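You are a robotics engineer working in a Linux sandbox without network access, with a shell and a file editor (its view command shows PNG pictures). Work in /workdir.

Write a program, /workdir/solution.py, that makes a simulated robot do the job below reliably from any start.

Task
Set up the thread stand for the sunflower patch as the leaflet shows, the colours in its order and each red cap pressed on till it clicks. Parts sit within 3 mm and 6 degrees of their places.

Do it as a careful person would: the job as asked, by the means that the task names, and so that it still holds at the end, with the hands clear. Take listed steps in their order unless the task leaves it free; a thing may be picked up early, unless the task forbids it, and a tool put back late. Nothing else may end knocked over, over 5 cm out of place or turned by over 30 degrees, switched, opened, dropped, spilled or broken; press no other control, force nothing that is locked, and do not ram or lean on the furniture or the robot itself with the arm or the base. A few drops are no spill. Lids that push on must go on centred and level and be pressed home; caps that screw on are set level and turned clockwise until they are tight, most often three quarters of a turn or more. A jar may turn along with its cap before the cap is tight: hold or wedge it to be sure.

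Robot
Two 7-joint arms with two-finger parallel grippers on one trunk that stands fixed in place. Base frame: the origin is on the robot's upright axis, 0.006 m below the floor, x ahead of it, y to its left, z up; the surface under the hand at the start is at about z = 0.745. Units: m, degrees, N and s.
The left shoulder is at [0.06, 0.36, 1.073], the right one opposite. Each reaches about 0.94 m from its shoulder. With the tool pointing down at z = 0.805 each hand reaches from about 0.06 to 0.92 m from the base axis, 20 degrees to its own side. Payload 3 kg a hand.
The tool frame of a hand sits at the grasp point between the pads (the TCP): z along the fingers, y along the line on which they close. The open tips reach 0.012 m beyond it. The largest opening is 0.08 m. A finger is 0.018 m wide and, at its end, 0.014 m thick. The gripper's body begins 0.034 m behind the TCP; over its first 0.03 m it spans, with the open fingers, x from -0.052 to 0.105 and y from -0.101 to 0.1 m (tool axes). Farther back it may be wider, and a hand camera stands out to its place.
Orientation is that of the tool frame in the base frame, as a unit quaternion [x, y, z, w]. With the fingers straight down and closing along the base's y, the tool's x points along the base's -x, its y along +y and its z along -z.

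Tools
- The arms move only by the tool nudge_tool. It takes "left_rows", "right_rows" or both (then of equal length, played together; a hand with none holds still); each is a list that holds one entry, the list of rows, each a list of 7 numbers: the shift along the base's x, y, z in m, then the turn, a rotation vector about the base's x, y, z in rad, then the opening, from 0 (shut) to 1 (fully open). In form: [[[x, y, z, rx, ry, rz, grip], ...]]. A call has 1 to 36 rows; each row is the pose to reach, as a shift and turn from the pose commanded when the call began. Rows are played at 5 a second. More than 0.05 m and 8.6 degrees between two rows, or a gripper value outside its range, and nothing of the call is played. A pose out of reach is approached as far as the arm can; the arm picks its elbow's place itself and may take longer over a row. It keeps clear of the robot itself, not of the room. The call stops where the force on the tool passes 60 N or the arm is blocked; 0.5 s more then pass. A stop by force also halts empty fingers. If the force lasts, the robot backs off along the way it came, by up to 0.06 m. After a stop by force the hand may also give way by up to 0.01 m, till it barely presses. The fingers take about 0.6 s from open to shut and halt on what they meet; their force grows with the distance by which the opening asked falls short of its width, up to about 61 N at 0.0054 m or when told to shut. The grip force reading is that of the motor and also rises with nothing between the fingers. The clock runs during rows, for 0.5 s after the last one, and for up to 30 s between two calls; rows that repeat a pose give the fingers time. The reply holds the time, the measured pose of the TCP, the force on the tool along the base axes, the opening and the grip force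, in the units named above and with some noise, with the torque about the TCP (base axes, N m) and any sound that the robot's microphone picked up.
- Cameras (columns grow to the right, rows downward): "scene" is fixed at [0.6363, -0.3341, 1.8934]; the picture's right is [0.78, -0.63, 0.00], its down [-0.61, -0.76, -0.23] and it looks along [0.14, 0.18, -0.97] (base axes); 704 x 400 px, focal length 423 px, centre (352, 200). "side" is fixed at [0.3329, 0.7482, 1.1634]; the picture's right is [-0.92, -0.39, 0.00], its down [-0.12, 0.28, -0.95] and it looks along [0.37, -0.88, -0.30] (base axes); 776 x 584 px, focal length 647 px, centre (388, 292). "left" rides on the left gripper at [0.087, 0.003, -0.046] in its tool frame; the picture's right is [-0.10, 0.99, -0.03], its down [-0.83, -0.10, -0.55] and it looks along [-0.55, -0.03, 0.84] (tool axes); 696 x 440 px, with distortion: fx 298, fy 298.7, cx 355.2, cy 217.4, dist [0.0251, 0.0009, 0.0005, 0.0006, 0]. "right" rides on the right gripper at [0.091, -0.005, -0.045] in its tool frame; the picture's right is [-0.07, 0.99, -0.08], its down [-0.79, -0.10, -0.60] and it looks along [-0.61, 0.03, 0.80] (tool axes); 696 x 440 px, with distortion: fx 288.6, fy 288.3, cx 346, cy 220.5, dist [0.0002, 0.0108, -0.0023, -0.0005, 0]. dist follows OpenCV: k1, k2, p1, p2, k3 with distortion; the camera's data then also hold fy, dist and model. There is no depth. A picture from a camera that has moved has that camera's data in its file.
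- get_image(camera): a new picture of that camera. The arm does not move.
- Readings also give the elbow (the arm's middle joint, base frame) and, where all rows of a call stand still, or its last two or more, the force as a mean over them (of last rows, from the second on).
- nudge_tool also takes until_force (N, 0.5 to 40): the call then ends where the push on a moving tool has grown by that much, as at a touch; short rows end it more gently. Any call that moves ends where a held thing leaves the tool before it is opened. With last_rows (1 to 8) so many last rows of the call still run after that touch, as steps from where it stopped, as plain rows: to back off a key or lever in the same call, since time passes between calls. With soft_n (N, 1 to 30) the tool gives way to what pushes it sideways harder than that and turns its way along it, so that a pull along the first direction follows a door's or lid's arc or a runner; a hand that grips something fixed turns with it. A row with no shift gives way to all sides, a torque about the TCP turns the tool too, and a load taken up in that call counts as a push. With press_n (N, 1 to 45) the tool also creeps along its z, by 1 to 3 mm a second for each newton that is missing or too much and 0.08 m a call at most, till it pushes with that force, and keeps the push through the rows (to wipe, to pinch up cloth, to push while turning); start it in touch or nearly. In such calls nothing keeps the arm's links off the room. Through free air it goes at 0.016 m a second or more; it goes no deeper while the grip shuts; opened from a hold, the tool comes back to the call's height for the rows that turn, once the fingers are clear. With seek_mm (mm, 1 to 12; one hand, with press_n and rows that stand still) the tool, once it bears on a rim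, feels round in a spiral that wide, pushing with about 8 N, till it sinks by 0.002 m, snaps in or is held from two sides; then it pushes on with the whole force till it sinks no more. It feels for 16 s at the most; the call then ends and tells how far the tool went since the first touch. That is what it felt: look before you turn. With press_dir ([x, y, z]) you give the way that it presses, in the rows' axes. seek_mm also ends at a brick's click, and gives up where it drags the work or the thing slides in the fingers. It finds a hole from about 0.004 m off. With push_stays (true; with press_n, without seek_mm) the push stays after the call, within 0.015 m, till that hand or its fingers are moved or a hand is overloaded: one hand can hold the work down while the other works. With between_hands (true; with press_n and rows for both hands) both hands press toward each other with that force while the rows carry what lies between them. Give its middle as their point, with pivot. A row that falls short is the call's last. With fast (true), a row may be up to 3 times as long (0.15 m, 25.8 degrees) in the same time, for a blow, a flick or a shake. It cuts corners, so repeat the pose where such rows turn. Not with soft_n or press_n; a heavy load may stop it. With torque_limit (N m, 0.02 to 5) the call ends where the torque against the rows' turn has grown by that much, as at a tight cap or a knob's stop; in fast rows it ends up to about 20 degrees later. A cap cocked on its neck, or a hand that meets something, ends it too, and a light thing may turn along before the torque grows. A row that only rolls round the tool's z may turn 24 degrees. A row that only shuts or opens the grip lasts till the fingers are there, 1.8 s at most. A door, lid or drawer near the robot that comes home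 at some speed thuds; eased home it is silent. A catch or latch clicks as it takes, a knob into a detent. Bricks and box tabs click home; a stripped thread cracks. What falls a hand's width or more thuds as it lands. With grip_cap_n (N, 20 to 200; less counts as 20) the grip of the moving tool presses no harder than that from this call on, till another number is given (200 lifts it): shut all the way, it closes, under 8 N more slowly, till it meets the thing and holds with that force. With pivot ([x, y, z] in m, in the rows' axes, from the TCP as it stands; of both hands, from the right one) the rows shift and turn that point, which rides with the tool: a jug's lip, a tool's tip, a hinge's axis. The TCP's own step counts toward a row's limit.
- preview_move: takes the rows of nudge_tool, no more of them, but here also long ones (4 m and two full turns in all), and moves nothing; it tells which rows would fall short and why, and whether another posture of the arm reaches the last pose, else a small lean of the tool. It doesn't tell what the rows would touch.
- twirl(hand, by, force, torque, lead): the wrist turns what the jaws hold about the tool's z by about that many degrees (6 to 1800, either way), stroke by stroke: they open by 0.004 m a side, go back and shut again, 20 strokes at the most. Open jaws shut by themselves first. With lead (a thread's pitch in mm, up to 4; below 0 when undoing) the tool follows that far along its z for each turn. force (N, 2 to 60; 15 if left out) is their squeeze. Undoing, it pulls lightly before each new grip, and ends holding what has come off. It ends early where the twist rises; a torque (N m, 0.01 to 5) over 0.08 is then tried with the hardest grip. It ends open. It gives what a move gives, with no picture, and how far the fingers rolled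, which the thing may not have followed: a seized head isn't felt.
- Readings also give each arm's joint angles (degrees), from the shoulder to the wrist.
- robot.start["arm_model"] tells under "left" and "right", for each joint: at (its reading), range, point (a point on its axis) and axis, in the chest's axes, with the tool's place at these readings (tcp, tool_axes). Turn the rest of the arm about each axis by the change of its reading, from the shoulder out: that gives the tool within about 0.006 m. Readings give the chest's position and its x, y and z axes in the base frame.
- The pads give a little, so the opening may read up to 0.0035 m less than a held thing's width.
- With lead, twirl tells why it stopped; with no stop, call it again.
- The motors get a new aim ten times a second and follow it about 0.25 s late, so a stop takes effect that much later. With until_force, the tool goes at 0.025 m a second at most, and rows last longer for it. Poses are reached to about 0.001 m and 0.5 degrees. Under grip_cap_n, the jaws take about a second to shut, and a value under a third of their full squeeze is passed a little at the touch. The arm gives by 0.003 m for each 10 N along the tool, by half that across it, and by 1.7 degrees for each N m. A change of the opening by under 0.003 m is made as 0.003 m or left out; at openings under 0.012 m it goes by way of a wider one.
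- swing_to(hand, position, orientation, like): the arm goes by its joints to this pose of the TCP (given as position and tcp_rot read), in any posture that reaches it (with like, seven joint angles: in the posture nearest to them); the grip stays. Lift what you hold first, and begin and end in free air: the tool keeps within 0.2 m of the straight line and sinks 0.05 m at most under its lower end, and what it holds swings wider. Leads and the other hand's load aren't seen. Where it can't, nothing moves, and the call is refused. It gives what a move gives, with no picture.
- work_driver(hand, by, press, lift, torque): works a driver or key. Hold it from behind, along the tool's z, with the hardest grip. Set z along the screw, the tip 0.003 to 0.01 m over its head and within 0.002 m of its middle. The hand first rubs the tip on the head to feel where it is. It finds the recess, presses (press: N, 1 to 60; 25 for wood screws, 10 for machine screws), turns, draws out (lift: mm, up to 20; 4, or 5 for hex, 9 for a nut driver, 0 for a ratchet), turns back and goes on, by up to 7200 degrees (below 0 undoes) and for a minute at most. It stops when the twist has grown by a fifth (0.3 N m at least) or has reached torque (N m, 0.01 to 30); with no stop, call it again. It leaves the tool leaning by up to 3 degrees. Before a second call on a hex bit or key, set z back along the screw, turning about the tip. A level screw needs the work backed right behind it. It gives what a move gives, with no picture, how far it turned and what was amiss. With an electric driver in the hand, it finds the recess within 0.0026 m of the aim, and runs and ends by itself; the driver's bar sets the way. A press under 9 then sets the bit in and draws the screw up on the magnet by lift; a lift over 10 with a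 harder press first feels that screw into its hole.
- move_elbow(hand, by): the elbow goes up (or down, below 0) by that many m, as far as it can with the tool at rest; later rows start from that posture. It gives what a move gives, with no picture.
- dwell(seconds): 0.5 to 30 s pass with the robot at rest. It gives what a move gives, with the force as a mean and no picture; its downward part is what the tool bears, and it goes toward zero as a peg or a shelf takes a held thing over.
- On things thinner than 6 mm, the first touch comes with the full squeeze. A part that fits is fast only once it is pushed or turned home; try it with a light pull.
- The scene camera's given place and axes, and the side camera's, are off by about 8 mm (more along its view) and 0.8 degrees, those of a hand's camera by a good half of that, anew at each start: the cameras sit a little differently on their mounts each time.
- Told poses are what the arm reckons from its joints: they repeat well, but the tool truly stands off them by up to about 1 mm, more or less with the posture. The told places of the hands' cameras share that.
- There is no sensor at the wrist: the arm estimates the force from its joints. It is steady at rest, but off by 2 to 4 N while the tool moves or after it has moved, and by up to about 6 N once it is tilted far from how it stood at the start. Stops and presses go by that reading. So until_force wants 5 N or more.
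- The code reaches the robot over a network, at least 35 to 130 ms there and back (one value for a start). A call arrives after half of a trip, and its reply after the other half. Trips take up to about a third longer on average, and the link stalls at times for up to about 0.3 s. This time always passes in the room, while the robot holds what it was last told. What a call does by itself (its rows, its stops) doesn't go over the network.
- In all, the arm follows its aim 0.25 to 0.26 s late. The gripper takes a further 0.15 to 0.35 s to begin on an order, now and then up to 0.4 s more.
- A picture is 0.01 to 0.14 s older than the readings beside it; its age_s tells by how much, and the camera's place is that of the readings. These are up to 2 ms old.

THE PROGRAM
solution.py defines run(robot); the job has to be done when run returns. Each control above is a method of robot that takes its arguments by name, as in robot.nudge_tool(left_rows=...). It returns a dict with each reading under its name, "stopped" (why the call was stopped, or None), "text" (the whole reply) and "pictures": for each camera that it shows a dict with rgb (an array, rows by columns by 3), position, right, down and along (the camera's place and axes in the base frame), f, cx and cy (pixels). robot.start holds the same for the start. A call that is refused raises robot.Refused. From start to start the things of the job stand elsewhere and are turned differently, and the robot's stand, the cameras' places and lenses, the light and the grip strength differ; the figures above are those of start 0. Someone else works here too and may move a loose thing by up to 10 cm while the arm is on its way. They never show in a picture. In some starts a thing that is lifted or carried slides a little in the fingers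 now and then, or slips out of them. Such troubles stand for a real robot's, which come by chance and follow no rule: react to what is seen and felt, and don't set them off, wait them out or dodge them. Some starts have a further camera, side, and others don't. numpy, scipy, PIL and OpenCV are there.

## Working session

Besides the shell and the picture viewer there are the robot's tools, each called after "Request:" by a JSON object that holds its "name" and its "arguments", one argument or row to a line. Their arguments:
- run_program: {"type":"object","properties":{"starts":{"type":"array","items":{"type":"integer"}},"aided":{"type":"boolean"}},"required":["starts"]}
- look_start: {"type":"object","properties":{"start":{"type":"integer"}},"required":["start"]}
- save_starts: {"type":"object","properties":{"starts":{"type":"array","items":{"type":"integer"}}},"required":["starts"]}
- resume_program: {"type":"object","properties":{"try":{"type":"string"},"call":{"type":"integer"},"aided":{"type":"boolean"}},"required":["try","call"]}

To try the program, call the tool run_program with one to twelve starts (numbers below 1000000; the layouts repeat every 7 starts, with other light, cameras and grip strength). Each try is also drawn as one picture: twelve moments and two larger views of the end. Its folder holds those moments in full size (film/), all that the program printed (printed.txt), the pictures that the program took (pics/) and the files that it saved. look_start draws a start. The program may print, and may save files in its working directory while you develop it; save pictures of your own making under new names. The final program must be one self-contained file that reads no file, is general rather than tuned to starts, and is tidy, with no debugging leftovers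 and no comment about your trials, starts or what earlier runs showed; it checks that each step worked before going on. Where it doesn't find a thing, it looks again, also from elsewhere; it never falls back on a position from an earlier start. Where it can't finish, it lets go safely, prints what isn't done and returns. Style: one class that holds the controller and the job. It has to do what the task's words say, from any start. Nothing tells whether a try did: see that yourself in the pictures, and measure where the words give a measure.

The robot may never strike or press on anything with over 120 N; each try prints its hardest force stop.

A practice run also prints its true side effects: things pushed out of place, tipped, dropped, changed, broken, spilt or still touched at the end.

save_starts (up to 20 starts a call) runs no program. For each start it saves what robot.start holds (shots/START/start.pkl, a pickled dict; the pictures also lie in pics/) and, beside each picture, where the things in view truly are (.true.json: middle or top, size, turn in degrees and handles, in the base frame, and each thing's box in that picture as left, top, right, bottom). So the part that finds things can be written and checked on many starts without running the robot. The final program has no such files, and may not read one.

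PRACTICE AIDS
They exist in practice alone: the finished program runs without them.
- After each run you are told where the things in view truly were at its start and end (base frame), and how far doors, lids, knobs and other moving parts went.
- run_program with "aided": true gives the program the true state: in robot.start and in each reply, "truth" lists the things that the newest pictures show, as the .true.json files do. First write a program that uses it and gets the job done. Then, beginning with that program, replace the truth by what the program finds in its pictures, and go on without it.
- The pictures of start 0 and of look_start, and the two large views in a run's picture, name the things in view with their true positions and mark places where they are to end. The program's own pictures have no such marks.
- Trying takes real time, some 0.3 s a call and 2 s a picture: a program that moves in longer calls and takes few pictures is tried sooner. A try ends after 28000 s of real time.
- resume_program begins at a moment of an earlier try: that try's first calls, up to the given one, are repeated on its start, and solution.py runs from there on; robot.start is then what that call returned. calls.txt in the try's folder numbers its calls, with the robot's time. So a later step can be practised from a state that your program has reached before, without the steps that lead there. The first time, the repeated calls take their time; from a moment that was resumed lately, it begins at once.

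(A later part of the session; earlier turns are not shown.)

```bash
cd /workdir && cat build.sh && wc -l src/* && cat src/10_head* src/20_geometry*
```

```text
#!/bin/bash
# final.py: the clean program; solution.py: the same with its notes and the development hooks
cd /workdir; cat src/*.py dev/tail.py $@ > solution.py
python3 - <<'P'
import glob,re,ast
s=''.join(open(f).read() for f in sorted(glob.glob('src/*.py')))
s=s.replace('    def note(self, *words):\n        pass\n\n','')
s=''.join(l for l in s.splitlines(True) if 'self.note(' not in l)
ast.parse(s); open('final.py','w').write(s.rstrip()+'\n'); ast.parse(open('solution.py').read())
P
    54 src/10_head.py
   264 src/20_geometry.py
   155 src/30_vision.py
   263 src/35_detect.py
   235 src/37_fallen.py
   362 src/40_arm.py
   275 src/50_job.py
   162 src/55_plan.py
   142 src/58_track.py
   260 src/60_handle.py
   103 src/90_run.py
  2275 total
"""Sets up the thread stand as its leaflet shows: seats, reels, caps, masts, guide bar.

Parts are measured by fitting their outlines in the pictures of the hand cameras, whose mounts are
calibrated first. The hands lean, with the camera on the upper side, so that they reach farther and
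see the held part and its place together from above. Lengths are in m, angles in degrees.
"""
import itertools
import re
from contextlib import suppress
from types import SimpleNamespace

import cv2
import numpy as np
from scipy.optimize import linear_sum_assignment
from scipy.spatial import KDTree
from scipy.spatial.transform import Rotation

MM = 0.001
UP = np.array([0.0, 0.0, 1.0])
SIDE = {"left": 1, "right": -1}
FULL_OPENING = 0.08
PICK_GAP, RELEASE_GAP = 5 * MM, 3 * MM
SNAG_MARGIN = 1.5 * MM  # more room for the hand after each grip that failed
HOVER = 0.06
PARKED_JOINTS = [-10, -26, 0, 150, -10, 48, -125]
TABLE_MIDDLE = np.array([0.66, 0, 0])  # where both arms reach best

# Proportions of the kit in mm. Its true size is measured and scales them all.
KIT = SimpleNamespace(
    plate_x=129.8, plate_y=55.8, plate_h=18.0, plate_round=3.2,
    pitch=60.0, spindle_y=-22.0, spindle_r=3.9, spindle_h=101.0, tip_r=2.5, tip_h=2.5,
    socket_x=92.0, socket_y=36.0, socket_r=11.0, socket_h=40.0, socket_bore=6.2,
    seat_r=22.0, seat_h=11.0, seat_round=1.7, seat_bore=5.2,
    reel_r=19.85, reel_h=62.0, flange_h=3.0, thread_r=17.1, reel_bore=4.5,
    cap_r=13.7, cap_h=13.0, cap_round=2.0,
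    mast_r=5.8, mast_h=156.0, pin_r=4.0, pin_h=16.0, pin_tip=5.0,
    bar_x=110.0, bar_y=9.0, bar_h=13.0, bar_bore=4.1, eye_r=1.7, eye_pitch=40.0,
    block_x=59.8, block_y=29.3, block_h=28.0, block_hole=30.0, block_floor=8.0,
    leaflet_w=435.0, leaflet_h=311.0, leaflet_slope=60.0)

# What marks the inside of an outline, as weights of red, green and blue; ANY takes any contrast.
LIGHT, DARK, RED, WOOD, ANY = range(5)
TONES = np.array([[0.33, 0.34, 0.33], [-0.33, -0.34, -0.33], [1, -0.7, -0.3], [1, 0, -1], [0, 0, 0]])
CHANCE_SUPPORT = 0.3  # so much of an outline finds edges where there is no such thing
CHANCE_GLEAM = 0.17  # and so much of a rod seems to gleam

# Thread colours: hue, and chroma as a share of white.
THREADS = {"blue": (-138, 0.15), "green": (118, 0.10), "yellow": (42, 0.33), "brown": (22, 0.10),
           "pink": (-20, 0.19), "purple": (-86, 0.11)}
# The leftmost reel's place in the leaflet's drawings (shares of width and height), and the step to the next.
DRAWN_REELS = {"step 3": (0.554, 0.680), "finished": (0.553, 0.202)}
DRAWN_STEP = np.array([0.0433, -0.0085])


# ---------------------------------------------------------------- shapes

def unit(v):
    return v / np.maximum(np.linalg.norm(v, axis=-1, keepdims=True), 1e-12)


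def flat(v):
    return np.asarray(v) * [1, 1, 0]


def span(a, b):
    """Distance on the ground plan."""
    return np.linalg.norm((np.asarray(a) - b)[..., :2], axis=-1)


def wrap(angle, period=360):
    return (angle + period / 2) % period - period / 2


def bearing(v):
    return np.degrees(np.arctan2(v[..., 1], v[..., 0]))


def turn(rotvec):
    return Rotation.from_rotvec(rotvec).as_matrix()


def yawed(angle):
    return turn(np.radians(angle) * UP)


def pointing(axis):
    """Axes whose z is the given direction and whose y is level."""
    return yawed(bearing(axis)) @ turn([0, np.arccos(np.clip(axis[2], -1, 1)), 0])


def lean(thing):
    return np.degrees(np.arccos(np.clip(thing.R[2, 2], -1, 1)))


def rod(r, z0, z1, tone=None, x=0.0, y=0.0, fillet=0.0, weight=1.0):
    return SimpleNamespace(round=True, mid=np.array([x, y, (z0 + z1) / 2]) * MM, tone=tone, weight=weight,
                           half=np.array([r, r, (z1 - z0) / 2]) * MM, fillet=fillet * MM)


def box(hx, hy, z0, z1, tone=None, x=0.0, y=0.0, fillet=0.0, weight=1.0):
    solid = rod(hx, z0, z1, tone, x, y, fillet, weight)
    solid.round, solid.half[1] = False, hy * MM
    return solid


def hole(r, z, x=0.0, y=0.0, weight=1.0):
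    return rod(r, z, z, DARK, x, y, weight=weight)


def kit_shapes(k):
    """The solids of each kind of thing, about the middle of its underside."""
    stand = [box(k.plate_x, k.plate_y, 0, k.plate_h, LIGHT, fillet=k.plate_round, weight=0.6)]
    for x in (np.arange(4) - 1.5) * k.pitch:
        stand.append(rod(k.spindle_r, k.plate_h, k.spindle_h - k.tip_h, ANY, x, k.spindle_y))
        stand.append(rod(k.tip_r, k.spindle_h - k.tip_h, k.spindle_h, None, x, k.spindle_y))
    for x in (-k.socket_x, k.socket_x):
        stand.append(rod(k.socket_r, k.plate_h, k.socket_h, None, x, k.socket_y))
        stand.append(hole(k.socket_bore, k.socket_h, x, k.socket_y))
    bar = [box(k.bar_x, k.bar_y, 0, k.bar_h, ANY, weight=0.1)]
    bar += [hole(k.bar_bore, k.bar_h, x) for x in (-k.socket_x, k.socket_x)]
    bar += [hole(k.eye_r, k.bar_h, x, weight=0.6) for x in (np.arange(4) - 1.5) * k.eye_pitch]
    return {
        "stand": stand,
        "bar": bar,
        "seat": [rod(k.seat_r, 0, k.seat_h, DARK, fillet=k.seat_round), hole(k.seat_bore, k.seat_h, weight=0.3)],
        "cap": [rod(k.cap_r, 0, k.cap_h, RED, fillet=k.cap_round)],
        "reel": [rod(k.reel_r, k.reel_h - k.flange_h, k.reel_h, LIGHT), hole(k.reel_bore, k.reel_h, weight=0.3),
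                 rod(k.thread_r, k.flange_h, k.reel_h - k.flange_h, ANY, weight=0.35),
                 rod(k.reel_r, 0, k.flange_h, LIGHT, weight=0.5)],
        "mast": [rod(k.mast_r, 0, k.mast_h - k.pin_h, ANY), rod(k.pin_r, k.mast_h - k.pin_h, k.mast_h - k.pin_tip, ANY),
                 rod(k.tip_r, k.mast_h - k.pin_tip, k.mast_h)],
        "block": [box(k.block_x, k.block_y, 0, k.block_h, WOOD)],
        "leaflet": [box(k.leaflet_w / 2, k.leaflet_h / 2, -1, 0, LIGHT, y=k.leaflet_h / 2)],
    }


SHAPES = kit_shapes(KIT)
# The parts in the order of the leaflet's steps, with their half sizes in mm.
PARTS = {"seat": (KIT.seat_r, KIT.seat_r, KIT.seat_h / 2), "reel": (KIT.reel_r, KIT.reel_r, KIT.reel_h / 2),
         "cap": (KIT.cap_r, KIT.cap_r, KIT.cap_h / 2), "mast": (KIT.mast_r, KIT.mast_r, KIT.mast_h / 2),
         "bar": (KIT.bar_x, KIT.bar_y, KIT.bar_h / 2)}
REVERSIBLE = ("seat", "reel", "bar")
RODS = ("mast", "bar")
# How many mm a part must have gone in for it to be let go.
SAFELY_IN = {"seat": 45, "reel": 45, "cap": 3.5, "mast": 7, "bar": 11}


def make(kind, p, R=None, size=1.0):
    """A thing with the middle of its underside at p, and with the axes R."""
    R = np.eye(3) if R is None else np.array(R)
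    return SimpleNamespace(kind=kind, shape=SHAPES[kind], p=np.array(p, float), R=R, size=size,
                           colour=None, place=None, presses=0, clicked=False, faint=False, snags=0)


def altered(original, **changes):
    return SimpleNamespace(**{**vars(original), **changes})


def spot(thing, x=0.0, y=0.0, z=0.0):
    """A point of a thing, given in the kit's mm, in the base frame."""
    return thing.p + thing.R @ np.array([x, y, z]) * MM * thing.size


def middle(part):
    return spot(part, z=PARTS[part.kind][2])


def posed(part, centre, R):
    """A part with its middle at a point, and with these axes."""
    return altered(part, p=centre - R[:, 2] * PARTS[part.kind][2] * MM * part.size, R=R)


def flipped(part):
    return posed(part, middle(part), part.R * [1, -1, -1])


def places_on(carrier, kind):
    """The places for a kind of part on the stand or the block, from left to right.

    'at' is the part's underside when it is home, 'depth' its way there from the first touch.
    """
    k = KIT
    spindles = [((i - 1.5) * k.pitch, k.spindle_y) for i in range(4)]
    plan, home, entry = {
        ("stand", "seat"): (spindles, k.plate_h, k.spindle_h),
        ("stand", "reel"): (spindles, k.plate_h + k.seat_h, k.spindle_h),
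        ("stand", "cap"): (spindles, k.plate_h + k.seat_h + k.reel_h, k.spindle_h),
        ("stand", "mast"): ([(-k.socket_x, k.socket_y), (k.socket_x, k.socket_y)], k.plate_h, k.socket_h),
        ("stand", "bar"): ([(0, k.socket_y)], k.plate_h + k.mast_h - k.pin_h, k.plate_h + k.mast_h),
        ("block", "mast"): ([(-k.block_hole, 0), (k.block_hole, 0)], k.block_floor, k.block_h),
    }[carrier.kind, kind]
    depth = (entry - home) * MM * carrier.size
    return [SimpleNamespace(carrier=carrier, at=(x, y, home), depth=depth) for x, y in plan]


def assembly(carrier, parts):
    """A carrier and the parts that stand upright in its places as one thing."""
    return altered(carrier, shape=carrier.shape + [altered(solid, mid=solid.mid + np.multiply(part.place.at, MM))
                                                   for part in parts if lean(part) < 1.5 for solid in part.shape])


def finger_shape(opening):
    """Both fingers in the tool frame."""
    y = opening / 2 / MM
    return [solid for s in (1, -1) for solid in (
        box(9, 7.5, -9, 12, y=s * (y + 7.5)), box(10, 8.5, -22, -9, y=s * (y + 13.5)),
        box(11, 13.5, -44, -22, y=s * (y + 13.5)))]


def pack(things):
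    """All solids of some things as arrays: middle, axes, half sizes, roundness."""
    rows = [(t.p + t.R @ s.mid * t.size, t.R, (s.half - 0.4 * s.fillet) * t.size, s.round)
            for t in things for s in t.shape if s.half[2] > 0]
    return [np.array(column) for column in zip(*rows)]


def surface_points(shape):
    """Points spread over a shape's faces."""
    points = []
    for solid in (s for s in shape if s.half[2] > 0):
        spacing = np.clip(np.sort(solid.half)[1] / 6, 5 * MM, 20 * MM)
        ticks = [np.linspace(-1, 1, 2 + int(2 * half / spacing)) for half in solid.half]
        grid = np.array(list(itertools.product(*ticks)))
        grid = grid[abs(grid).max(1) == 1]
        if solid.round:
            grid[:, :2] = unit(grid[:, :2]) * abs(grid[:, :2]).max(1)[:, None]
        points.append(solid.mid + grid * solid.half)
    return np.vstack(points)


SURFACES = {kind: surface_points(shape) for kind, shape in SHAPES.items()}


def surface(*things):
    points = [SURFACES[t.kind] if t.kind in SURFACES else surface_points(t.shape) for t in things]
    return np.vstack([np.zeros((0, 3))] + [t.p + local @ t.R.T * t.size for t, local in zip(things, points)])


def core(part):
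    """Points well inside a part."""
    return 0.65 * surface(part) + 0.35 * middle(part)


def hidden(eye, points, things, grow):
    """Which points lie behind or inside the things, each grown by a margin."""
    if not things or not len(points):
        return np.zeros(len(points), bool)
    mid, axes, half, is_round = pack(things)
    half = (half + grow)[:, None]
    start = np.einsum("sj,sjk->sk", eye - mid, axes)[:, None]
    ray = (points - eye) @ axes + 1e-12
    lo, hi = (-half - start) / ray, (half - start) / ray
    enter, leave = np.minimum(lo, hi).max(2), np.maximum(lo, hi).min(2)
    a, b = (ray[..., :2] ** 2).sum(2), (ray * start)[..., :2].sum(2)
    reach = b * b - a * ((start[..., :2] ** 2).sum(2) - half[..., 0] ** 2)
    root = np.sign(reach) * np.sqrt(abs(reach))
    enter = np.where(is_round[:, None], np.maximum(enter, (-b - root) / a), enter)
    leave = np.where(is_round[:, None], np.minimum(leave, (-b + root) / a), leave)
    return (np.maximum(enter, 0) < np.minimum(leave, 1)).any(0)


def inside(points, things, grow):
    """Which points lie inside the things, each grown by a margin."""
    mid, axes, half, is_round = pack(things)
    local = abs((points - mid[:, None]) @ axes)
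    local[is_round, :, 0] = span(local[is_round], 0)
    return (local < half[:, None] + grow).all(2).any(0)


def solid_outline(solid, eye):
    """Points, tangents and outward directions of a solid's outline, seen from a point in its thing's frame."""
    eye = eye - solid.mid
    half = solid.half - solid.fillet
    if solid.round:
        angle = np.linspace(0, 2 * np.pi, int(np.clip(solid.half[0] / MM * 4, 12, 56)), endpoint=False)
        wall = np.stack([np.cos(angle), np.sin(angle), 0 * angle], 1)
        rim = wall * half
    else:
        wall, rim = [], []
        for axis, sign in itertools.product((0, 1), (1, -1)):
            count = int(np.clip(solid.half[1 - axis] / MM / 2.5, 6, 40))
            for t in np.linspace(-1, 1, count + 2)[1:-1]:
                wall.append(sign * np.eye(3)[axis])
                rim.append((wall[-1] + t * np.eye(3)[1 - axis]) * half)
        wall, rim = np.array(wall), np.array(rim)
    if solid.half[2] == 0:
        shown = np.full(len(rim), unit(eye)[2] > 0.3)
        return rim[shown] + solid.mid, np.cross(UP, wall)[shown], wall[shown]
    pieces = []
    facing = ((eye - rim) * wall).sum(1) > 0
    for sign in (1, -1):
        shown = facing != (sign * eye[2] > half[2])
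        pieces.append((rim[shown] + sign * half * UP, np.cross(UP, wall)[shown], wall[shown] + sign * UP))
    away = np.hypot(eye[0], eye[1])
    if solid.round and away > half[0] and half[2] > 4 * MM:
        heights = np.linspace(-half[2], half[2], int(np.clip(solid.half[2] / MM / 1.5, 3, 30)) + 2)[1:-1, None]
        for sign in (1, -1):
            angle = np.arctan2(eye[1], eye[0]) + sign * np.arccos(half[0] / away)
            out = np.array([np.cos(angle), np.sin(angle), 0])
            pieces.append((out * half + heights * UP, 0 * heights + UP, 0 * heights + out))
    points, tangent, outward = (np.vstack(column) for column in zip(*pieces))
    normal = unit(np.cross(tangent, eye - points))
    normal *= np.sign((normal * outward).sum(1))[:, None]
    return points + solid.mid + solid.fillet * normal, tangent, normal


def outline(thing, eye):
    """Points, tangents, outward directions, tones and weights of a thing's outline in the base frame."""
    local_eye = (eye - thing.p) @ thing.R / thing.size
    pieces = []
    for solid in thing.shape:
        if solid.tone is not None:
            points, tangent, outward = solid_outline(solid, local_eye)
            pieces.append((thing.p + points @ thing.R.T * thing.size, tangent @ thing.R.T, outward @ thing.R.T,
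                           np.full(len(points), solid.tone), np.full(len(points), solid.weight)))
    return [np.concatenate(column) for column in zip(*pieces)]
```

```bash
cd /workdir && cat src/40_arm* src/50_job*
```

```text
# ---------------------------------------------------------------- arm geometry
# A pose is x, y, z of the TCP, then heading (where the camera stands and the fingers lean to),
# pitch (the fingers' lean from the vertical) and roll (about the heading).

FINGERS_DOWN = np.diag([1.0, -1.0, -1.0])
FINGERTIP_EDGE = np.array([-9, 0, 12]) * MM
WRIST = 0.207
HAND_BODY = [box(24, 102, -60, -34), box(32, 102, -104, -60), box(16, 28, -100, -42, x=-36),
             box(19, 22, -76, -32, x=92), box(30, 8, -104, -62, x=56), box(62, 62, -270, -104)]


def attitude(poses):
    poses = np.asarray(poses, float)
    angles = np.stack([poses[..., 3], poses[..., 5], -poses[..., 4]], -1)
    return Rotation.from_euler("ZXY", angles, degrees=True).as_matrix() @ FINGERS_DOWN


def pose_of(p, R, near_heading=0):
    heading = near_heading + wrap(bearing(R[..., 1]) + 90 - near_heading)
    pitch, roll = np.degrees([np.arctan2(R[..., 2, 0], -R[..., 2, 2]), np.arcsin(np.clip(-R[..., 2, 1], -1, 1))])
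    return np.concatenate([p, np.stack([heading, pitch, roll], -1)], -1)


def shifted(poses, by):
    by = np.asarray(by, float)
    return poses + np.concatenate([by, 0 * by], -1)


def backed(poses, distance):
    """Poses drawn back along the fingers."""
    return shifted(poses, -distance * attitude(poses)[..., 2])


def moved_with(pose, before, after):
    """A pose that keeps its place against a thing that has moved."""
    change = after.R @ before.R.T
    return pose_of(after.p + change @ (pose[:3] - before.p), change @ attitude(pose), pose[3])


def make_arm(start, hand):
    model, chest = start["arm_model"][hand], np.array(start["chest position"])
    p, R = np.array(start[hand + "_position"]), Rotation.from_quat(start[hand + "_tcp_rot"]).as_matrix()
    camera = make_shot(start["pictures"][hand])
    limits = np.radians(np.array(model["range"]) + [5, -5])
    limits[3, 0] = np.radians(34)  # the elbow stays a little bent
    return SimpleNamespace(
        hand=hand, side=SIDE[hand], at=np.radians(model["at"]), limits=limits, axes=unit(np.array(model["axis"])),
        points=model["point"] + chest, tcp=model["tcp"] + chest,
        tool=Rotation.from_matrix(np.transpose(model["tool_axes"])).as_matrix(),
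        camera=camera, camera_p=(camera.eye - p) @ R, camera_R=R.T @ camera.axes,
        aim=pose_of(p, R, 180 * SIDE[hand]), free_moves=4, opening=FULL_OPENING, held=None)


def rows_for(arm, poses):
    """The argument of nudge_tool that takes a hand from its aim through some poses."""
    poses = np.array(poses)
    turns = Rotation.from_matrix(attitude(poses) @ attitude(arm.aim).T).as_rotvec()
    grip = np.full((len(poses), 1), np.clip(arm.opening / FULL_OPENING, 0, 1))
    return {arm.hand + "_rows": [np.hstack([poses[:, :3] - arm.aim[:3], turns, grip]).tolist()]}


def view_pose(arm, target, distance, heading, pitch):
    """The pose that has the target a little above the middle of the hand's picture."""
    pose = np.array([0, 0, 0, heading, pitch, 0], float)
    pose[:3] = target - attitude(pose) @ (arm.camera_p + arm.camera_R @ unit(np.array([0, -0.12, 1])) * distance)
    return pose


def forward(arm, joints):
    """TCPs, tool axes, and the joints' points and axes for a batch of joint angles."""
    R, t = np.tile(np.eye(3), (len(joints), 1, 1)), np.zeros((len(joints), 3))
    points, axes = [], []
    for point, axis, angle in zip(arm.points, arm.axes, (joints - arm.at).T[..., None, None]):
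        points.append(R @ point + t)
        axes.append(R @ axis)
        cross = np.cross(np.eye(3), axis)
        R = R @ (np.eye(3) + np.sin(angle) * cross + (1 - np.cos(angle)) * (cross @ cross))
        t = points[-1] - R @ point
    return R @ arm.tcp + t, R @ arm.tool, np.stack(points, 1), np.stack(axes, 1)


def wound(arm, poses):
    """The poses with their headings counted the way round that the wrist can turn."""
    poses = np.array(poses, float)
    middle = bearing(poses[..., :3] - arm.points[0]) + 130 * arm.side
    poses[..., 3] = middle + wrap(poses[..., 3] - middle)
    return poses


def strain(arm, poses):
    """How near each pose takes the arm to its limits, from 0 to about 1; infinite if out of reach."""
    result = np.full(len(poses), np.inf)
    near = np.linalg.norm(poses[:, :3] - WRIST * attitude(poses)[:, :, 2] - arm.points[0], axis=1) < 0.81
    if not near.any():
        return result
    p, R = poses[near, :3], attitude(poses[near])
    outward = bearing(p - arm.points[0])
    low, high = arm.limits.T
    joints = np.tile(np.radians([0, 35, 0, 100, 0, 40, 0]), (len(p), 1))
    joints[:, 0] = np.radians(-arm.side * outward)
    twist = arm.side * (poses[near, 3] - outward) - 180
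    joints[:, 6] = np.clip(np.radians(twist), low[6], high[6])
    for _ in range(50):
        tcp, tool, points, axes = forward(arm, joints)
        miss = np.hstack([p - tcp, 0.15 * np.cross(tool, R, axis=1).sum(2)])
        jacobian = np.concatenate([np.cross(axes, tcp[:, None] - points), 0.3 * axes], 2)
        for _ in range(2):
            damped = jacobian.transpose(0, 2, 1) @ jacobian + 1e-4 * np.eye(6)
            step = (jacobian @ np.linalg.solve(damped, miss[..., None]))[..., 0]
            jacobian = jacobian * ~((joints <= low) & (step < 0) | (joints >= high) & (step > 0))[..., None]
        joints = np.clip(joints + step / np.maximum(1, abs(step).max(1) / 0.2)[:, None], low, high)
    room = np.minimum(np.degrees(np.minimum(joints - low, high - joints).min(1)), twist + 215)
    reached = (np.linalg.norm(miss, axis=1) < 0.5 * MM) & ((tool * R).sum((1, 2)) > 2.9)
    result[near] = np.where(reached, np.maximum(1 - room / 25, 0) ** 2, np.inf)
    return result


def hand_at(p, R, opening):
    """A hand as a thing in the room."""
    return SimpleNamespace(kind="hand", shape=finger_shape(opening) + HAND_BODY, p=p, R=R, size=1.0)


def hand_room(frames, opening, obstacles, load=(), tight=False):
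    """For each place and axes of the tool, how far hand and load stay from the obstacle points (0.05 at most).

    The fingers are known best and count 4 mm more room than they have; in a tight spot, so does the rest.
    """
    fingers = finger_shape(opening)
    solids = fingers + HAND_BODY + list(load)
    mid, half = (np.array([getattr(s, name) for s in solids])[:, None] for name in ("mid", "half"))
    credit = 4 * MM * (tight | (np.arange(len(solids)) < len(fingers)))[:, None]
    low, high = (mid - half).min(0) - 0.05, (mid + half).max(0) + 0.05
    result = []
    for p, R in frames:
        local = (obstacles - p) @ R
        local = local[((local > low) & (local < high)).all(1)]
        result.append((np.linalg.norm(np.maximum(abs(local - mid) - half, 0), axis=2) + credit).min(initial=0.05))
    return np.array(result)


def clearance(arm, poses, opening, obstacles, table, load=(), tight=False):
    """Like hand_room, but the forearm counts too, and the table, which only fingers and load may come near."""
    frames = list(zip(poses[:, :3], attitude(poses)))
    result = hand_room(frames, opening, obstacles, load, tight)
    for i, (p, R) in enumerate(frames):
        back = unit(flat(arm.points[0] - p))
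        wrist = p - WRIST * R[:, 2] + 0.088 * unit(back - (back @ R[:, 2]) * R[:, 2])
        tall = obstacles[obstacles[:, 2] > wrist[2] - 0.11] - wrist
        forearm = unit(unit(flat(arm.points[0] - wrist)) + 0.3 * UP)
        beside = tall - np.clip(tall @ forearm, 0, 0.35)[:, None] * forearm
        beside = np.hypot(np.maximum(span(beside, 0) - 0.07, 0), beside[:, 2]) - 0.06
        lowest = min(wrist[2] - 0.06, *(p[2] + s.mid @ R[2] - s.half @ abs(R[2]) for s in HAND_BODY))
        result[i] = min(result[i], beside.min(initial=0.05), lowest - table)
    return result


def crowding(room):
    """The cost of having only so much room."""
    return np.where(room > 4.5 * MM, (6 * MM / np.maximum(room, MM)) ** 2, np.inf)


def fingertip_drop(pitch):
    """How far the fingers' lowest edge lies under the TCP."""
    return abs(attitude([0, 0, 0, 0, pitch, 0])[2]) @ abs(FINGERTIP_EDGE)


def line(a, b, stride):
    """Poses from a (left out) to b, at most a stride and 8 degrees apart."""
    count = int(np.ceil(max(1, np.linalg.norm(b[:3] - a[:3]) / stride, abs(b[3:] - a[3:]).sum() / 8)))
    return list(np.linspace(a, b, count + 1)[1:])


def arc(arm, a, b, stride, bulge):
    """Like a line, but it is the wrist that goes straight, or bulges toward the shoulder."""
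    def wrist(poses):
        return -WRIST * flat(attitude(poses)[..., 2])

    for count in itertools.count(len(line(a, b, stride))):
        t = np.linspace(0, 1, count + 1)[:, None]
        poses = a + t * (b - a)
        poses = shifted(poses, (1 - t) * wrist(a) + t * wrist(b) - wrist(poses)
                        + bulge * np.sin(np.pi * t) * unit(flat(arm.points[0] - poses[:, :3])))
        if np.linalg.norm(np.diff(poses[:, :3], axis=0), axis=1).max() <= stride + 1e-6:
            return list(poses[1:])


# ---------------------------------------------------------------- holding things

def hold_of(thing, p, R):
    """How a thing sits in the frame of a tool, and its width between the fingers."""
    across = abs(R[:, 1] @ thing.R)
    if thing.kind != "bar":
        across[:2] = np.linalg.norm(across[:2]), 0
    return SimpleNamespace(thing=thing, p=(thing.p - p) @ R, R=R.T @ thing.R,
                           width=2 * across @ PARTS[thing.kind] * MM * thing.size)


def reseated(hold, seen, p, R):
    """A hold with its thing where it was seen while the tool was at that place."""
    return altered(hold_of(seen, p, R), thing=hold.thing, width=hold.width)


def carried(hold, p, R):
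    """The held thing as it stands in the room when the tool is at that place."""
    return altered(hold.thing, p=p + R @ hold.p, R=R @ hold.R)


def pad_axes(thing, tool):
    """The ways that a held thing can slide: across itself, into the pads, along itself."""
    across = unit(np.cross(tool[:, 1], thing.R[:, 2] + 0.01 * tool[:, 2]))
    return np.stack([across, tool[:, 1], np.cross(across, tool[:, 1])], 1)


def fit_held(shots, thing):
    """A held thing fitted to pictures, the first of which is that of the hand that holds it."""
    freedom = 2, 0.5, 2 * (thing.kind != "mast"), 0.3, 2, 0.3, 0
    return fit(shots, thing, [], freedom, (4, 3, 2), shots[0].p, pad_axes(thing, shots[0].R))


def hold_at(thing, point, pitch):
    """The hold with the TCP at a point in a thing's own frame, and the hand so pitched while the thing is upright."""
    upright = altered(thing, p=np.zeros(3), R=np.eye(3))
    return altered(hold_of(upright, np.array(point), attitude([0, 0, 0, 0, pitch, 0])), thing=thing)


def holds(thing):
    """The ways to hold a thing, each with its cost, the best first. The fingers close level."""
    offsets, pitches = [0], (50, 42, 35, 28, 20, 10, 0)
    if thing.kind == "bar":
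        offsets, pitches = (0, -25, 25, -50, 50), (30, 20, 10, 0, -10)
    heights = {"reel": KIT.reel_h - np.array([18, 4]), "mast": [KIT.mast_h - 28]}.get(thing.kind, [0])
    options = []
    for offset, pitch, (rank, height) in itertools.product(offsets, pitches, enumerate(heights)):
        height = max(height * MM * thing.size, fingertip_drop(pitch) + 2 * MM)
        cost = abs(pitch - 30) / 40 + abs(offset) / 60 + rank
        options.append((hold_at(thing, [offset * MM, 0, height], pitch), cost))
    return sorted(options, key=lambda option: option[1])


def both_ways(amounts):
    return [0, *amounts, *(-amount for amount in amounts)]


def fallen_grips(thing, table):
    """The ways for level fingers to take a part as it has fallen.

    A long part may be taken askew, if it reaches well past both fingers: it then swings into line.
    """
    axis = 0 if thing.kind == "bar" else 2
    along, half_length = thing.R[:, axis], PARTS[thing.kind][axis]
    level = abs(along[2]) < 0.01
    offsets = {"mast": (30, 52, 68), "bar": (40, 70, 95), "reel": (13, 29)}.get(thing.kind, ())
    turns = range(0, 360, 20 if abs(along[2]) > 0.99 else 90 if level and thing.kind not in RODS else 180)
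    for angle, skew, offset in itertools.product(turns, both_ways((20, 40, 55)), both_ways(offsets)):
        may_swing = level and abs(offset) + 12 + abs(skew) / 2 < half_length
        if angle % 180 and (offset or skew) or skew and not may_swing:
            continue
        point = middle(thing) + offset * MM * thing.size * along
        lined_up = altered(thing, p=point + yawed(skew) @ (thing.p - point), R=yawed(skew) @ thing.R)
        bites = {min(depth, point[2] - table - 1 * MM) for depth in (11 * MM, 4.5 * MM)}
        for pitch, bite in itertools.product((-10, 0, 15, 30, 42, 50), bites):
            pose = np.array([*point + (fingertip_drop(pitch) - bite) * UP, bearing(along) + angle + skew, pitch, 0])
            hold = altered(hold_of(lined_up, pose[:3], attitude(pose)), thing=thing)
            swath = (hold.width + 0.03 * abs(np.sin(np.radians(skew)))) / np.cos(np.radians(skew))
            if swath + 2 * PICK_GAP < FULL_OPENING:
                yield SimpleNamespace(
                    pose=pose, hold=hold, opening=swath + 2 * PICK_GAP, swung=lined_up if skew else None,
                    cost=abs(pitch - 15) / 60 + abs(skew) / 15 + abs(offset) / 100 - 50 * bite)


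def can_roll(part):
    return part.kind != "bar" and 60 < lean(part) < 120


def drag_poses(part):
    """Poses that have the edge of the shut fingertips on top of a part. If it can roll, it is to roll nearer."""
    if can_roll(part):
        radius, _, half = PARTS[part.kind]
        spots = [spot(part, z=z) + radius * MM * part.size * UP for z in np.linspace(15, 2 * half - 15, 5)]
    else:
        points = surface(part)
        top = points[points[:, 2] > points[:, 2].max() - MM]
        rim = np.unique([top[np.argmax(top @ yawed(angle)[:, 0])] for angle in range(0, 360, 30)], axis=0)
        spots = rim + np.clip((top.mean(0) - rim) @ part.R, -5 * MM, 5 * MM) @ part.R.T
    choices = itertools.product(spots, range(0, 360, 15), range(0, 60, 11))
    poses = np.array([(*point, heading, pitch, 0) for point, heading, pitch in choices])
    return shifted(poses, -attitude(poses) @ (FINGERTIP_EDGE - [1.5 * MM * can_roll(part), 0, 0]))


def depth_in(area, point):
    """How far a point lies inside a polygon on the ground plan; below 0 if outside."""
    return cv2.pointPolygonTest(area, (float(point[0]), float(point[1])), True)


def drag_ways(part, others, area):
    """The ways along which a part can slide to more room or into reach, but not out of an area; the best first."""
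    inner, obstacles = core(part), surface(*others)
    low, tall = (KDTree(flat(obstacles[obstacles[:, 2] > inner[:, 2].min() + height])) for height in (2 * MM, 0.035))

    def merit(way):
        points = inner + way
        room = np.minimum(low.query(flat(points))[0], 0.04) + 0.5 * np.minimum(tall.query(flat(points))[0], 0.13)
        return (room - 0.3 * np.maximum(span(points, TABLE_MIDDLE), 0.1)).mean() - 0.03 * span(way, 0)
< truncated lines 304-329 >
...turn sorted(options, key=lambda option: option.cost)


def hand_poses(arm, hold, p, R):
    """All poses in which a hold has its thing at that place; turning it about its axis changes nothing."""
    spins = np.radians(np.arange(0, 360, 180 if hold.thing.kind == "bar" else 10))
    tool = R @ turn(spins[:, None] * UP) @ hold.R.T
    return wound(arm, pose_of(p - tool @ hold.p, tool))


def nearest_pose(hold, p, R, pose):
    """The pose that has the held thing at that place with the least turn from a given pose."""
    change = R.T @ attitude(pose) @ hold.R
    spin = np.degrees(np.arctan2(change[1, 0] - change[0, 1], change[0, 0] + change[1, 1]))
    tool = R @ yawed(180 * round(spin / 180) if hold.thing.kind == "bar" else spin) @ hold.R.T
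    return pose_of(p - tool @ hold.p, tool, pose[3])


def sag(thing):
    """How far a thing may slide down in the fingers and still be held."""
    return min(0.8 * PARTS[thing.kind][2] * MM, 0.03)


def load_boxes(hold):
    """Boxes in the tool frame that cover a held thing, also if it should sag."""
    if hold is None:
        return []
    points = surface(carried(hold, np.zeros(3), np.eye(3)))
    points = np.vstack([points, points - sag(hold.thing) * hold.R[:, 2]])
    points = points[np.argsort(points @ hold.R[:, 0 if hold.thing.kind == "bar" else 2])]
    return [SimpleNamespace(mid=(part.min(0) + part.max(0)) / 2, half=np.ptp(part, axis=0) / 2)
            for part in np.array_split(points, 8)]


class ThreadStandJob:
    """The controller of both arms, and the job that they do."""

    def __init__(self, robot):
        self.robot = robot
        self.readings = dict(robot.start)
        self.arms = [make_arm(robot.start, hand) for hand in SIDE]
        self.mount_errors = {hand: np.zeros(6) for hand in SIDE}
        self.calibrated = False
        self.table, self.size = 0.745, 0.97  # first guesses, which the survey replaces
        self.things = []
        self.stand, self.block = None, None
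        self.working = None
        self.work_area = None
        self.order = []
        self.clicks = 0

    def note(self, *words):
        pass

    # ------------------------------------------------------------ moving

    def measured(self, arm):
        R = Rotation.from_quat(self.readings[arm.hand + "_tcp_rot"]).as_matrix()
        return pose_of(self.readings[arm.hand + "_position"], R, arm.aim[3])

    def width(self, arm):
        return self.readings[arm.hand + "_gripper_width"]

    def play(self, arm, poses, **options):
        """Plays poses as rows; tells whether the hand got to the last one."""
        for first in range(0, len(poses), 36):
            batch = poses[first:first + 36]
            reply = self.robot.nudge_tool(**rows_for(arm, batch), **options)
            self.readings.update(reply)
            self.clicks += bool(re.search(r"heard:.*(snap|click)", reply["text"]))
            if "left the tool" in reply["text"]:
                self.readings.update(self.robot.dwell(seconds=2))  # the fingers shut, the thing comes to rest
            arm.aim = min(batch[::-1], key=lambda pose: np.linalg.norm(pose[:3] - self.measured(arm)[:3])
                          + abs(wrap(pose[3] - self.measured(arm)[3])) * MM)
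            miss = self.measured(arm) - batch[-1]
            if reply["stopped"] or "press_n" in options or np.linalg.norm(miss[:3]) > 2.5 * MM:
                arm.aim, arm.free_moves = self.measured(arm), 0
                if reply["stopped"] or "out of reach" in reply["text"]:
                    return False
            else:
                # The hand settles a little off its aim, anew each time: the mean miss tells the true aim.
                arm.free_moves += 1
                arm.aim = batch[-1] + miss / min(arm.free_moves, 6)
        return True

    def glide(self, arm, pose, stride=0.02, **options):
        return self.play(arm, line(arm.aim, pose, stride), **options)

    def set_fingers(self, arm, opening, **options):
        arm.opening = opening
        self.play(arm, [arm.aim] * 2, **options)

    def others(self, *left_out):
        """The things that stand in the room, but for the given ones."""
        held = [arm.held.thing for arm in self.arms if arm.held]
        return [t for t in self.things if not any(t is other for other in (*left_out, *held))]

    def partner(self, arm):
        return next(other for other in self.arms if other is not arm)

    def in_hand(self, arm):
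        """The held thing as it stands in the room."""
        now = self.measured(arm)
        return carried(arm.held, now[:3], attitude(now))

    def loads(self):
        return [self.in_hand(arm) for arm in self.arms if arm.held]

    def busy_hand(self, arm):
        """A hand that holds something stays where it is: a list with that hand, or else an empty one."""
        now = self.measured(arm)
        return [hand_at(now[:3], attitude(now), self.width(arm))] if arm.held else []

    def obstacles(self, arm):
        other = self.partner(arm)
        return surface(*self.others(), *self.busy_hand(other), *([self.in_hand(other)] if other.held else []))

    def route(self, arm, start, goal, stride):
        """Poses that go up, across and down, within reach and just high enough to clear everything."""
        obstacles, load = self.obstacles(arm), load_boxes(arm.held)
        for z in min(start[2], goal[2]) + np.arange(0, 0.36, 0.012):
            a, b = (shifted(pose, max(z - pose[2], 0) * UP) for pose in (start, goal))
            for bulge in (0, 0.04, 0.08, 0.14, 0):
                across = np.array([a] + arc(arm, a, b, 0.02, bulge))
                if np.isfinite(strain(arm, across[2:-2:2])).all():
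                    break
            if clearance(arm, across, arm.opening, obstacles, self.table, load).min() > 0.018:
                break
        legs = [line(start, a, stride), arc(arm, a, b, stride, bulge), line(b, goal, stride / 2)]
        return [pose for leg in legs for pose in leg + leg[-1:] * (len(leg) > 1)]

    def twist(self, arm):
        """How far the upper arm is rolled. The arm picks its elbow's place itself, and that drifts."""
        return abs(self.readings[arm.hand + "_joint angles"][2])

    def change_posture(self, arm, control, **arguments):
        with suppress(self.robot.Refused):
            self.readings.update(control(hand=arm.hand, **arguments))
            arm.aim, arm.free_moves = self.measured(arm), 0

    def travel(self, arm, goal):
        """Takes a hand through free air, elbow up, once the other one, if it is empty, is out of the way."""
        if not self.partner(arm).held:
            self.park(self.partner(arm))
            self.working = arm
        if self.twist(arm) > 35:
            self.change_posture(arm, self.robot.move_elbow, by=0.3)
        if self.twist(arm) > 60 and not arm.held:
            self.park(arm)
        return self.play(arm, self.route(arm, arm.aim, goal, 0.025 if arm.held else 0.045))

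    def park(self, arm):
        rest = np.array([0.45, 0.48 * arm.side, self.table + 0.3, 60 * arm.side, 10, 0])
        if not self.calibrated:
            rest[3] = arm.aim[3]
        if span(arm.aim[:3], rest[:3]) > 0.02:
            self.play(arm, self.route(arm, arm.aim, rest, 0.045))
        if self.twist(arm) > 40:
            self.change_posture(arm, self.robot.swing_to, position=rest[:3].tolist(), like=PARKED_JOINTS,
                                orientation=Rotation.from_matrix(attitude(rest)).as_quat().tolist())

    # ------------------------------------------------------------ looking

    def look(self, arm):
        shot = make_shot(self.robot.get_image(camera=arm.hand)["pictures"][arm.hand], arm.hand)
        shot.told_eye, shot.told_axes = shot.eye, shot.axes
        shot.R = shot.axes @ arm.camera_R.T
        shot.p = shot.eye - shot.R @ arm.camera_p
        own = SimpleNamespace(kind="fingers", shape=finger_shape(self.width(arm)), p=shot.p, R=shot.R, size=1.0)
        shot.fingers = [own, *self.busy_hand(self.partner(arm))]
        if self.calibrated:
            shot.slack = 1.5 * MM
        remount(shot, self.mount_errors[arm.hand])
        return shot

    def look_at(self, target, distance, direction, arms=None, unlike=()):
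        """A picture of a point from about that far and along about that direction, or None.

        unlike: pictures whose viewpoints are not to be taken again.
        """
        distances = distance * np.array([1, 1.25, 1.6])
        options = []
        for arm in arms or [arm for arm in self.arms if arm.held] or self.arms:
            views = itertools.product(distances, range(0, 360, 20), (-45, -30, -15, 0, 15, 25, 35))
            poses = wound(arm, [view_pose(arm, target, *view) for view in views])
            poses = poses[poses[:, 2] > self.table + 0.06]
            sights = target - poses[:, :3] - attitude(poses) @ arm.camera_p
            costs = (strain(arm, poses) + 4 * np.linalg.norm(sights / distance - unit(direction), axis=1)
                     + abs(poses[:, 3] - arm.aim[3]) / 200 + span(poses[:, :3], arm.aim[:3]))
            for shot in unlike:
                costs += 10 * (np.linalg.norm(unit(sights) - unit(target - shot.eye), axis=1) < 0.35)
            obstacles = self.obstacles(arm)
            options += [(cost, arm, pose, obstacles) for cost, pose in zip(costs, poses) if cost < np.inf]
        for _, arm, pose, obstacles in sorted(options, key=lambda option: option[0])[:60]:
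            if clearance(arm, pose[None], arm.opening, obstacles, self.table, load_boxes(arm.held))[0] > 0.03:
                self.travel(arm, pose)
                return self.look(arm)
        return None

    def look_around(self, target, distance):
        """Pictures of a point from three sides."""
        shots = []
        for direction in ([0.2, 0, -1], [0.4, 0.55, -1], [0.4, -0.55, -1]):
            shot = self.look_at(target, distance, direction, unlike=shots)
            if shot:
                shots.append(altered(shot, fingers=shot.fingers + self.loads()))
        return shots

    def sweep(self, y):
        """Pictures of each half of the table by its own hand, from three sides."""
        shots = []
        for arm in self.arms:
            views = [(0.78, 0, 0.45, 175, 5), (0.62, 0.12, 0.38, 95, 25), (0.74, 0, 0.36, 10, 30)]
            for x, outward, distance, heading, pitch in views if abs(arm.aim[3]) > 90 else views[::-1]:
                target = np.array([x, (y + outward) * arm.side, self.table])
                self.travel(arm, view_pose(arm, target, distance, heading * arm.side, pitch))
                shots.append(self.look(arm))
        return shots

    def take_stock(self, shots):
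        """Lists what stands on the table; tells whether the whole kit is among it."""
        self.things = []
        complete = True
        for kind, count in (("stand", 1), ("block", 1), ("reel", 4), ("seat", 4), ("cap", 4), ("bar", 1)):
            found = detect(shots, kind, self.table, self.size, self.things)
            self.note("stock", kind, [(t.p[:2].round(3), round(t.support, 2)) for t in found])
            self.things += found if kind == "reel" else found[:count]
            complete &= len(found) >= count
        self.stand = next(iter(self.all_of("stand")), None)
        return complete

    def all_of(self, kind):
        return [t for t in self.things if t.kind == kind]

    def calibrate(self, shots):
        adjust(shots, self.things, self.mount_errors)
        self.table, self.size = self.stand.p[2], self.stand.size
        self.note("calibrated", self.table, self.size, self.mount_errors)

    def level_things(self):
        for thing in self.things:
            thing.p[2] = self.table

    def survey(self):
        """Finds the kit, and calibrates the hand cameras on it."""
        shots = self.sweep(0.18)
        self.table = table_height(shots, self.table)
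        self.note("table", self.table)
        for y in (0.4, 0.05, None):
            complete = self.take_stock(shots)
            if self.stand:
                self.level_things()
                self.calibrate(shots)
                complete = self.take_stock(shots)
            if complete or y is None:
                break
            shots += self.sweep(y)
        if not complete:
            raise RuntimeError("parts of the kit were not found")
        self.calibrated = True
        self.block = block = self.all_of("block")[0]
        loose = list(self.things)
        self.things += [make("mast", spot(block, x, 0, KIT.block_floor), size=self.size)
                        for x in (-KIT.block_hole, KIT.block_hole)]
        for arm in self.arms[::-1]:
            for sideways in (0.45, -0.15):
                shots.append(self.look_at(self.stand.p + 0.02 * UP, 0.24, [0.2, -sideways * arm.side, -1], [arm]))
        shots = [shot for shot in shots if shot]
        masts, self.things = self.all_of("mast"), loose
        self.level_things()
        self.calibrate(shots)
        self.work_area = cv2.convexHull(np.float32([t.p[:2] for t in self.things]))
        for mast, place in zip(masts, places_on(block, "mast")):
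            self.things.append(altered(mast, p=spot(block, *place.at), size=self.size, place=place))
        return shots

    def name_reels(self, shots):
        reels = self.all_of("reel")
        gaps = []
        for reel in reels:
            shares = thread_shares(shots, reel, self.others(reel))
            if shares is None:
                shot = self.look_at(reel.p, 0.25, [0.7, 0, -1])
                shares = thread_shares([shot] if shot else [], reel, self.others(reel))
            gaps.append(colour_gaps(np.ones(3) if shares is None else shares))
            self.note("reel", reel.p, shares, gaps[-1].round(2))
        for i, j in zip(*linear_sum_assignment(gaps)):
            reels[i].colour = list(THREADS)[j]

    def read_leaflet(self, shots):
        """The colours for spindles 1 to 4, once two close pictures agree on them."""
        fixed = [make_shot(picture) for name, picture in self.robot.start["pictures"].items() if name not in SIDE]
        kit = list(self.things)
        leaflet = find_leaflet(shots + fixed, self.table, kit)
        views, orders = [], []
        for sideways in (0, 0.4, -0.4, 0.8, -0.8, 0.2, -0.2):
            self.things = kit + [leaflet] if leaflet else kit
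            target = spot(leaflet, 0, 130) if leaflet else np.array([1.05, sideways / 2, self.table + 0.1])
            shot = self.look_at(target, 0.45, [1, sideways, -0.8], unlike=views)
            seen = shot and find_leaflet([shot], self.table, kit, self.all_of("leaflet"))
            views += [shot] if shot else []
            if seen:
                self.note("leaflet", seen.p, seen.size, seen.order, seen.misfit, seen.evidence)
                if seen.order in orders:
                    return seen.order
                leaflet = seen
                orders.append(seen.order)
        raise RuntimeError("the leaflet could not be read")
```

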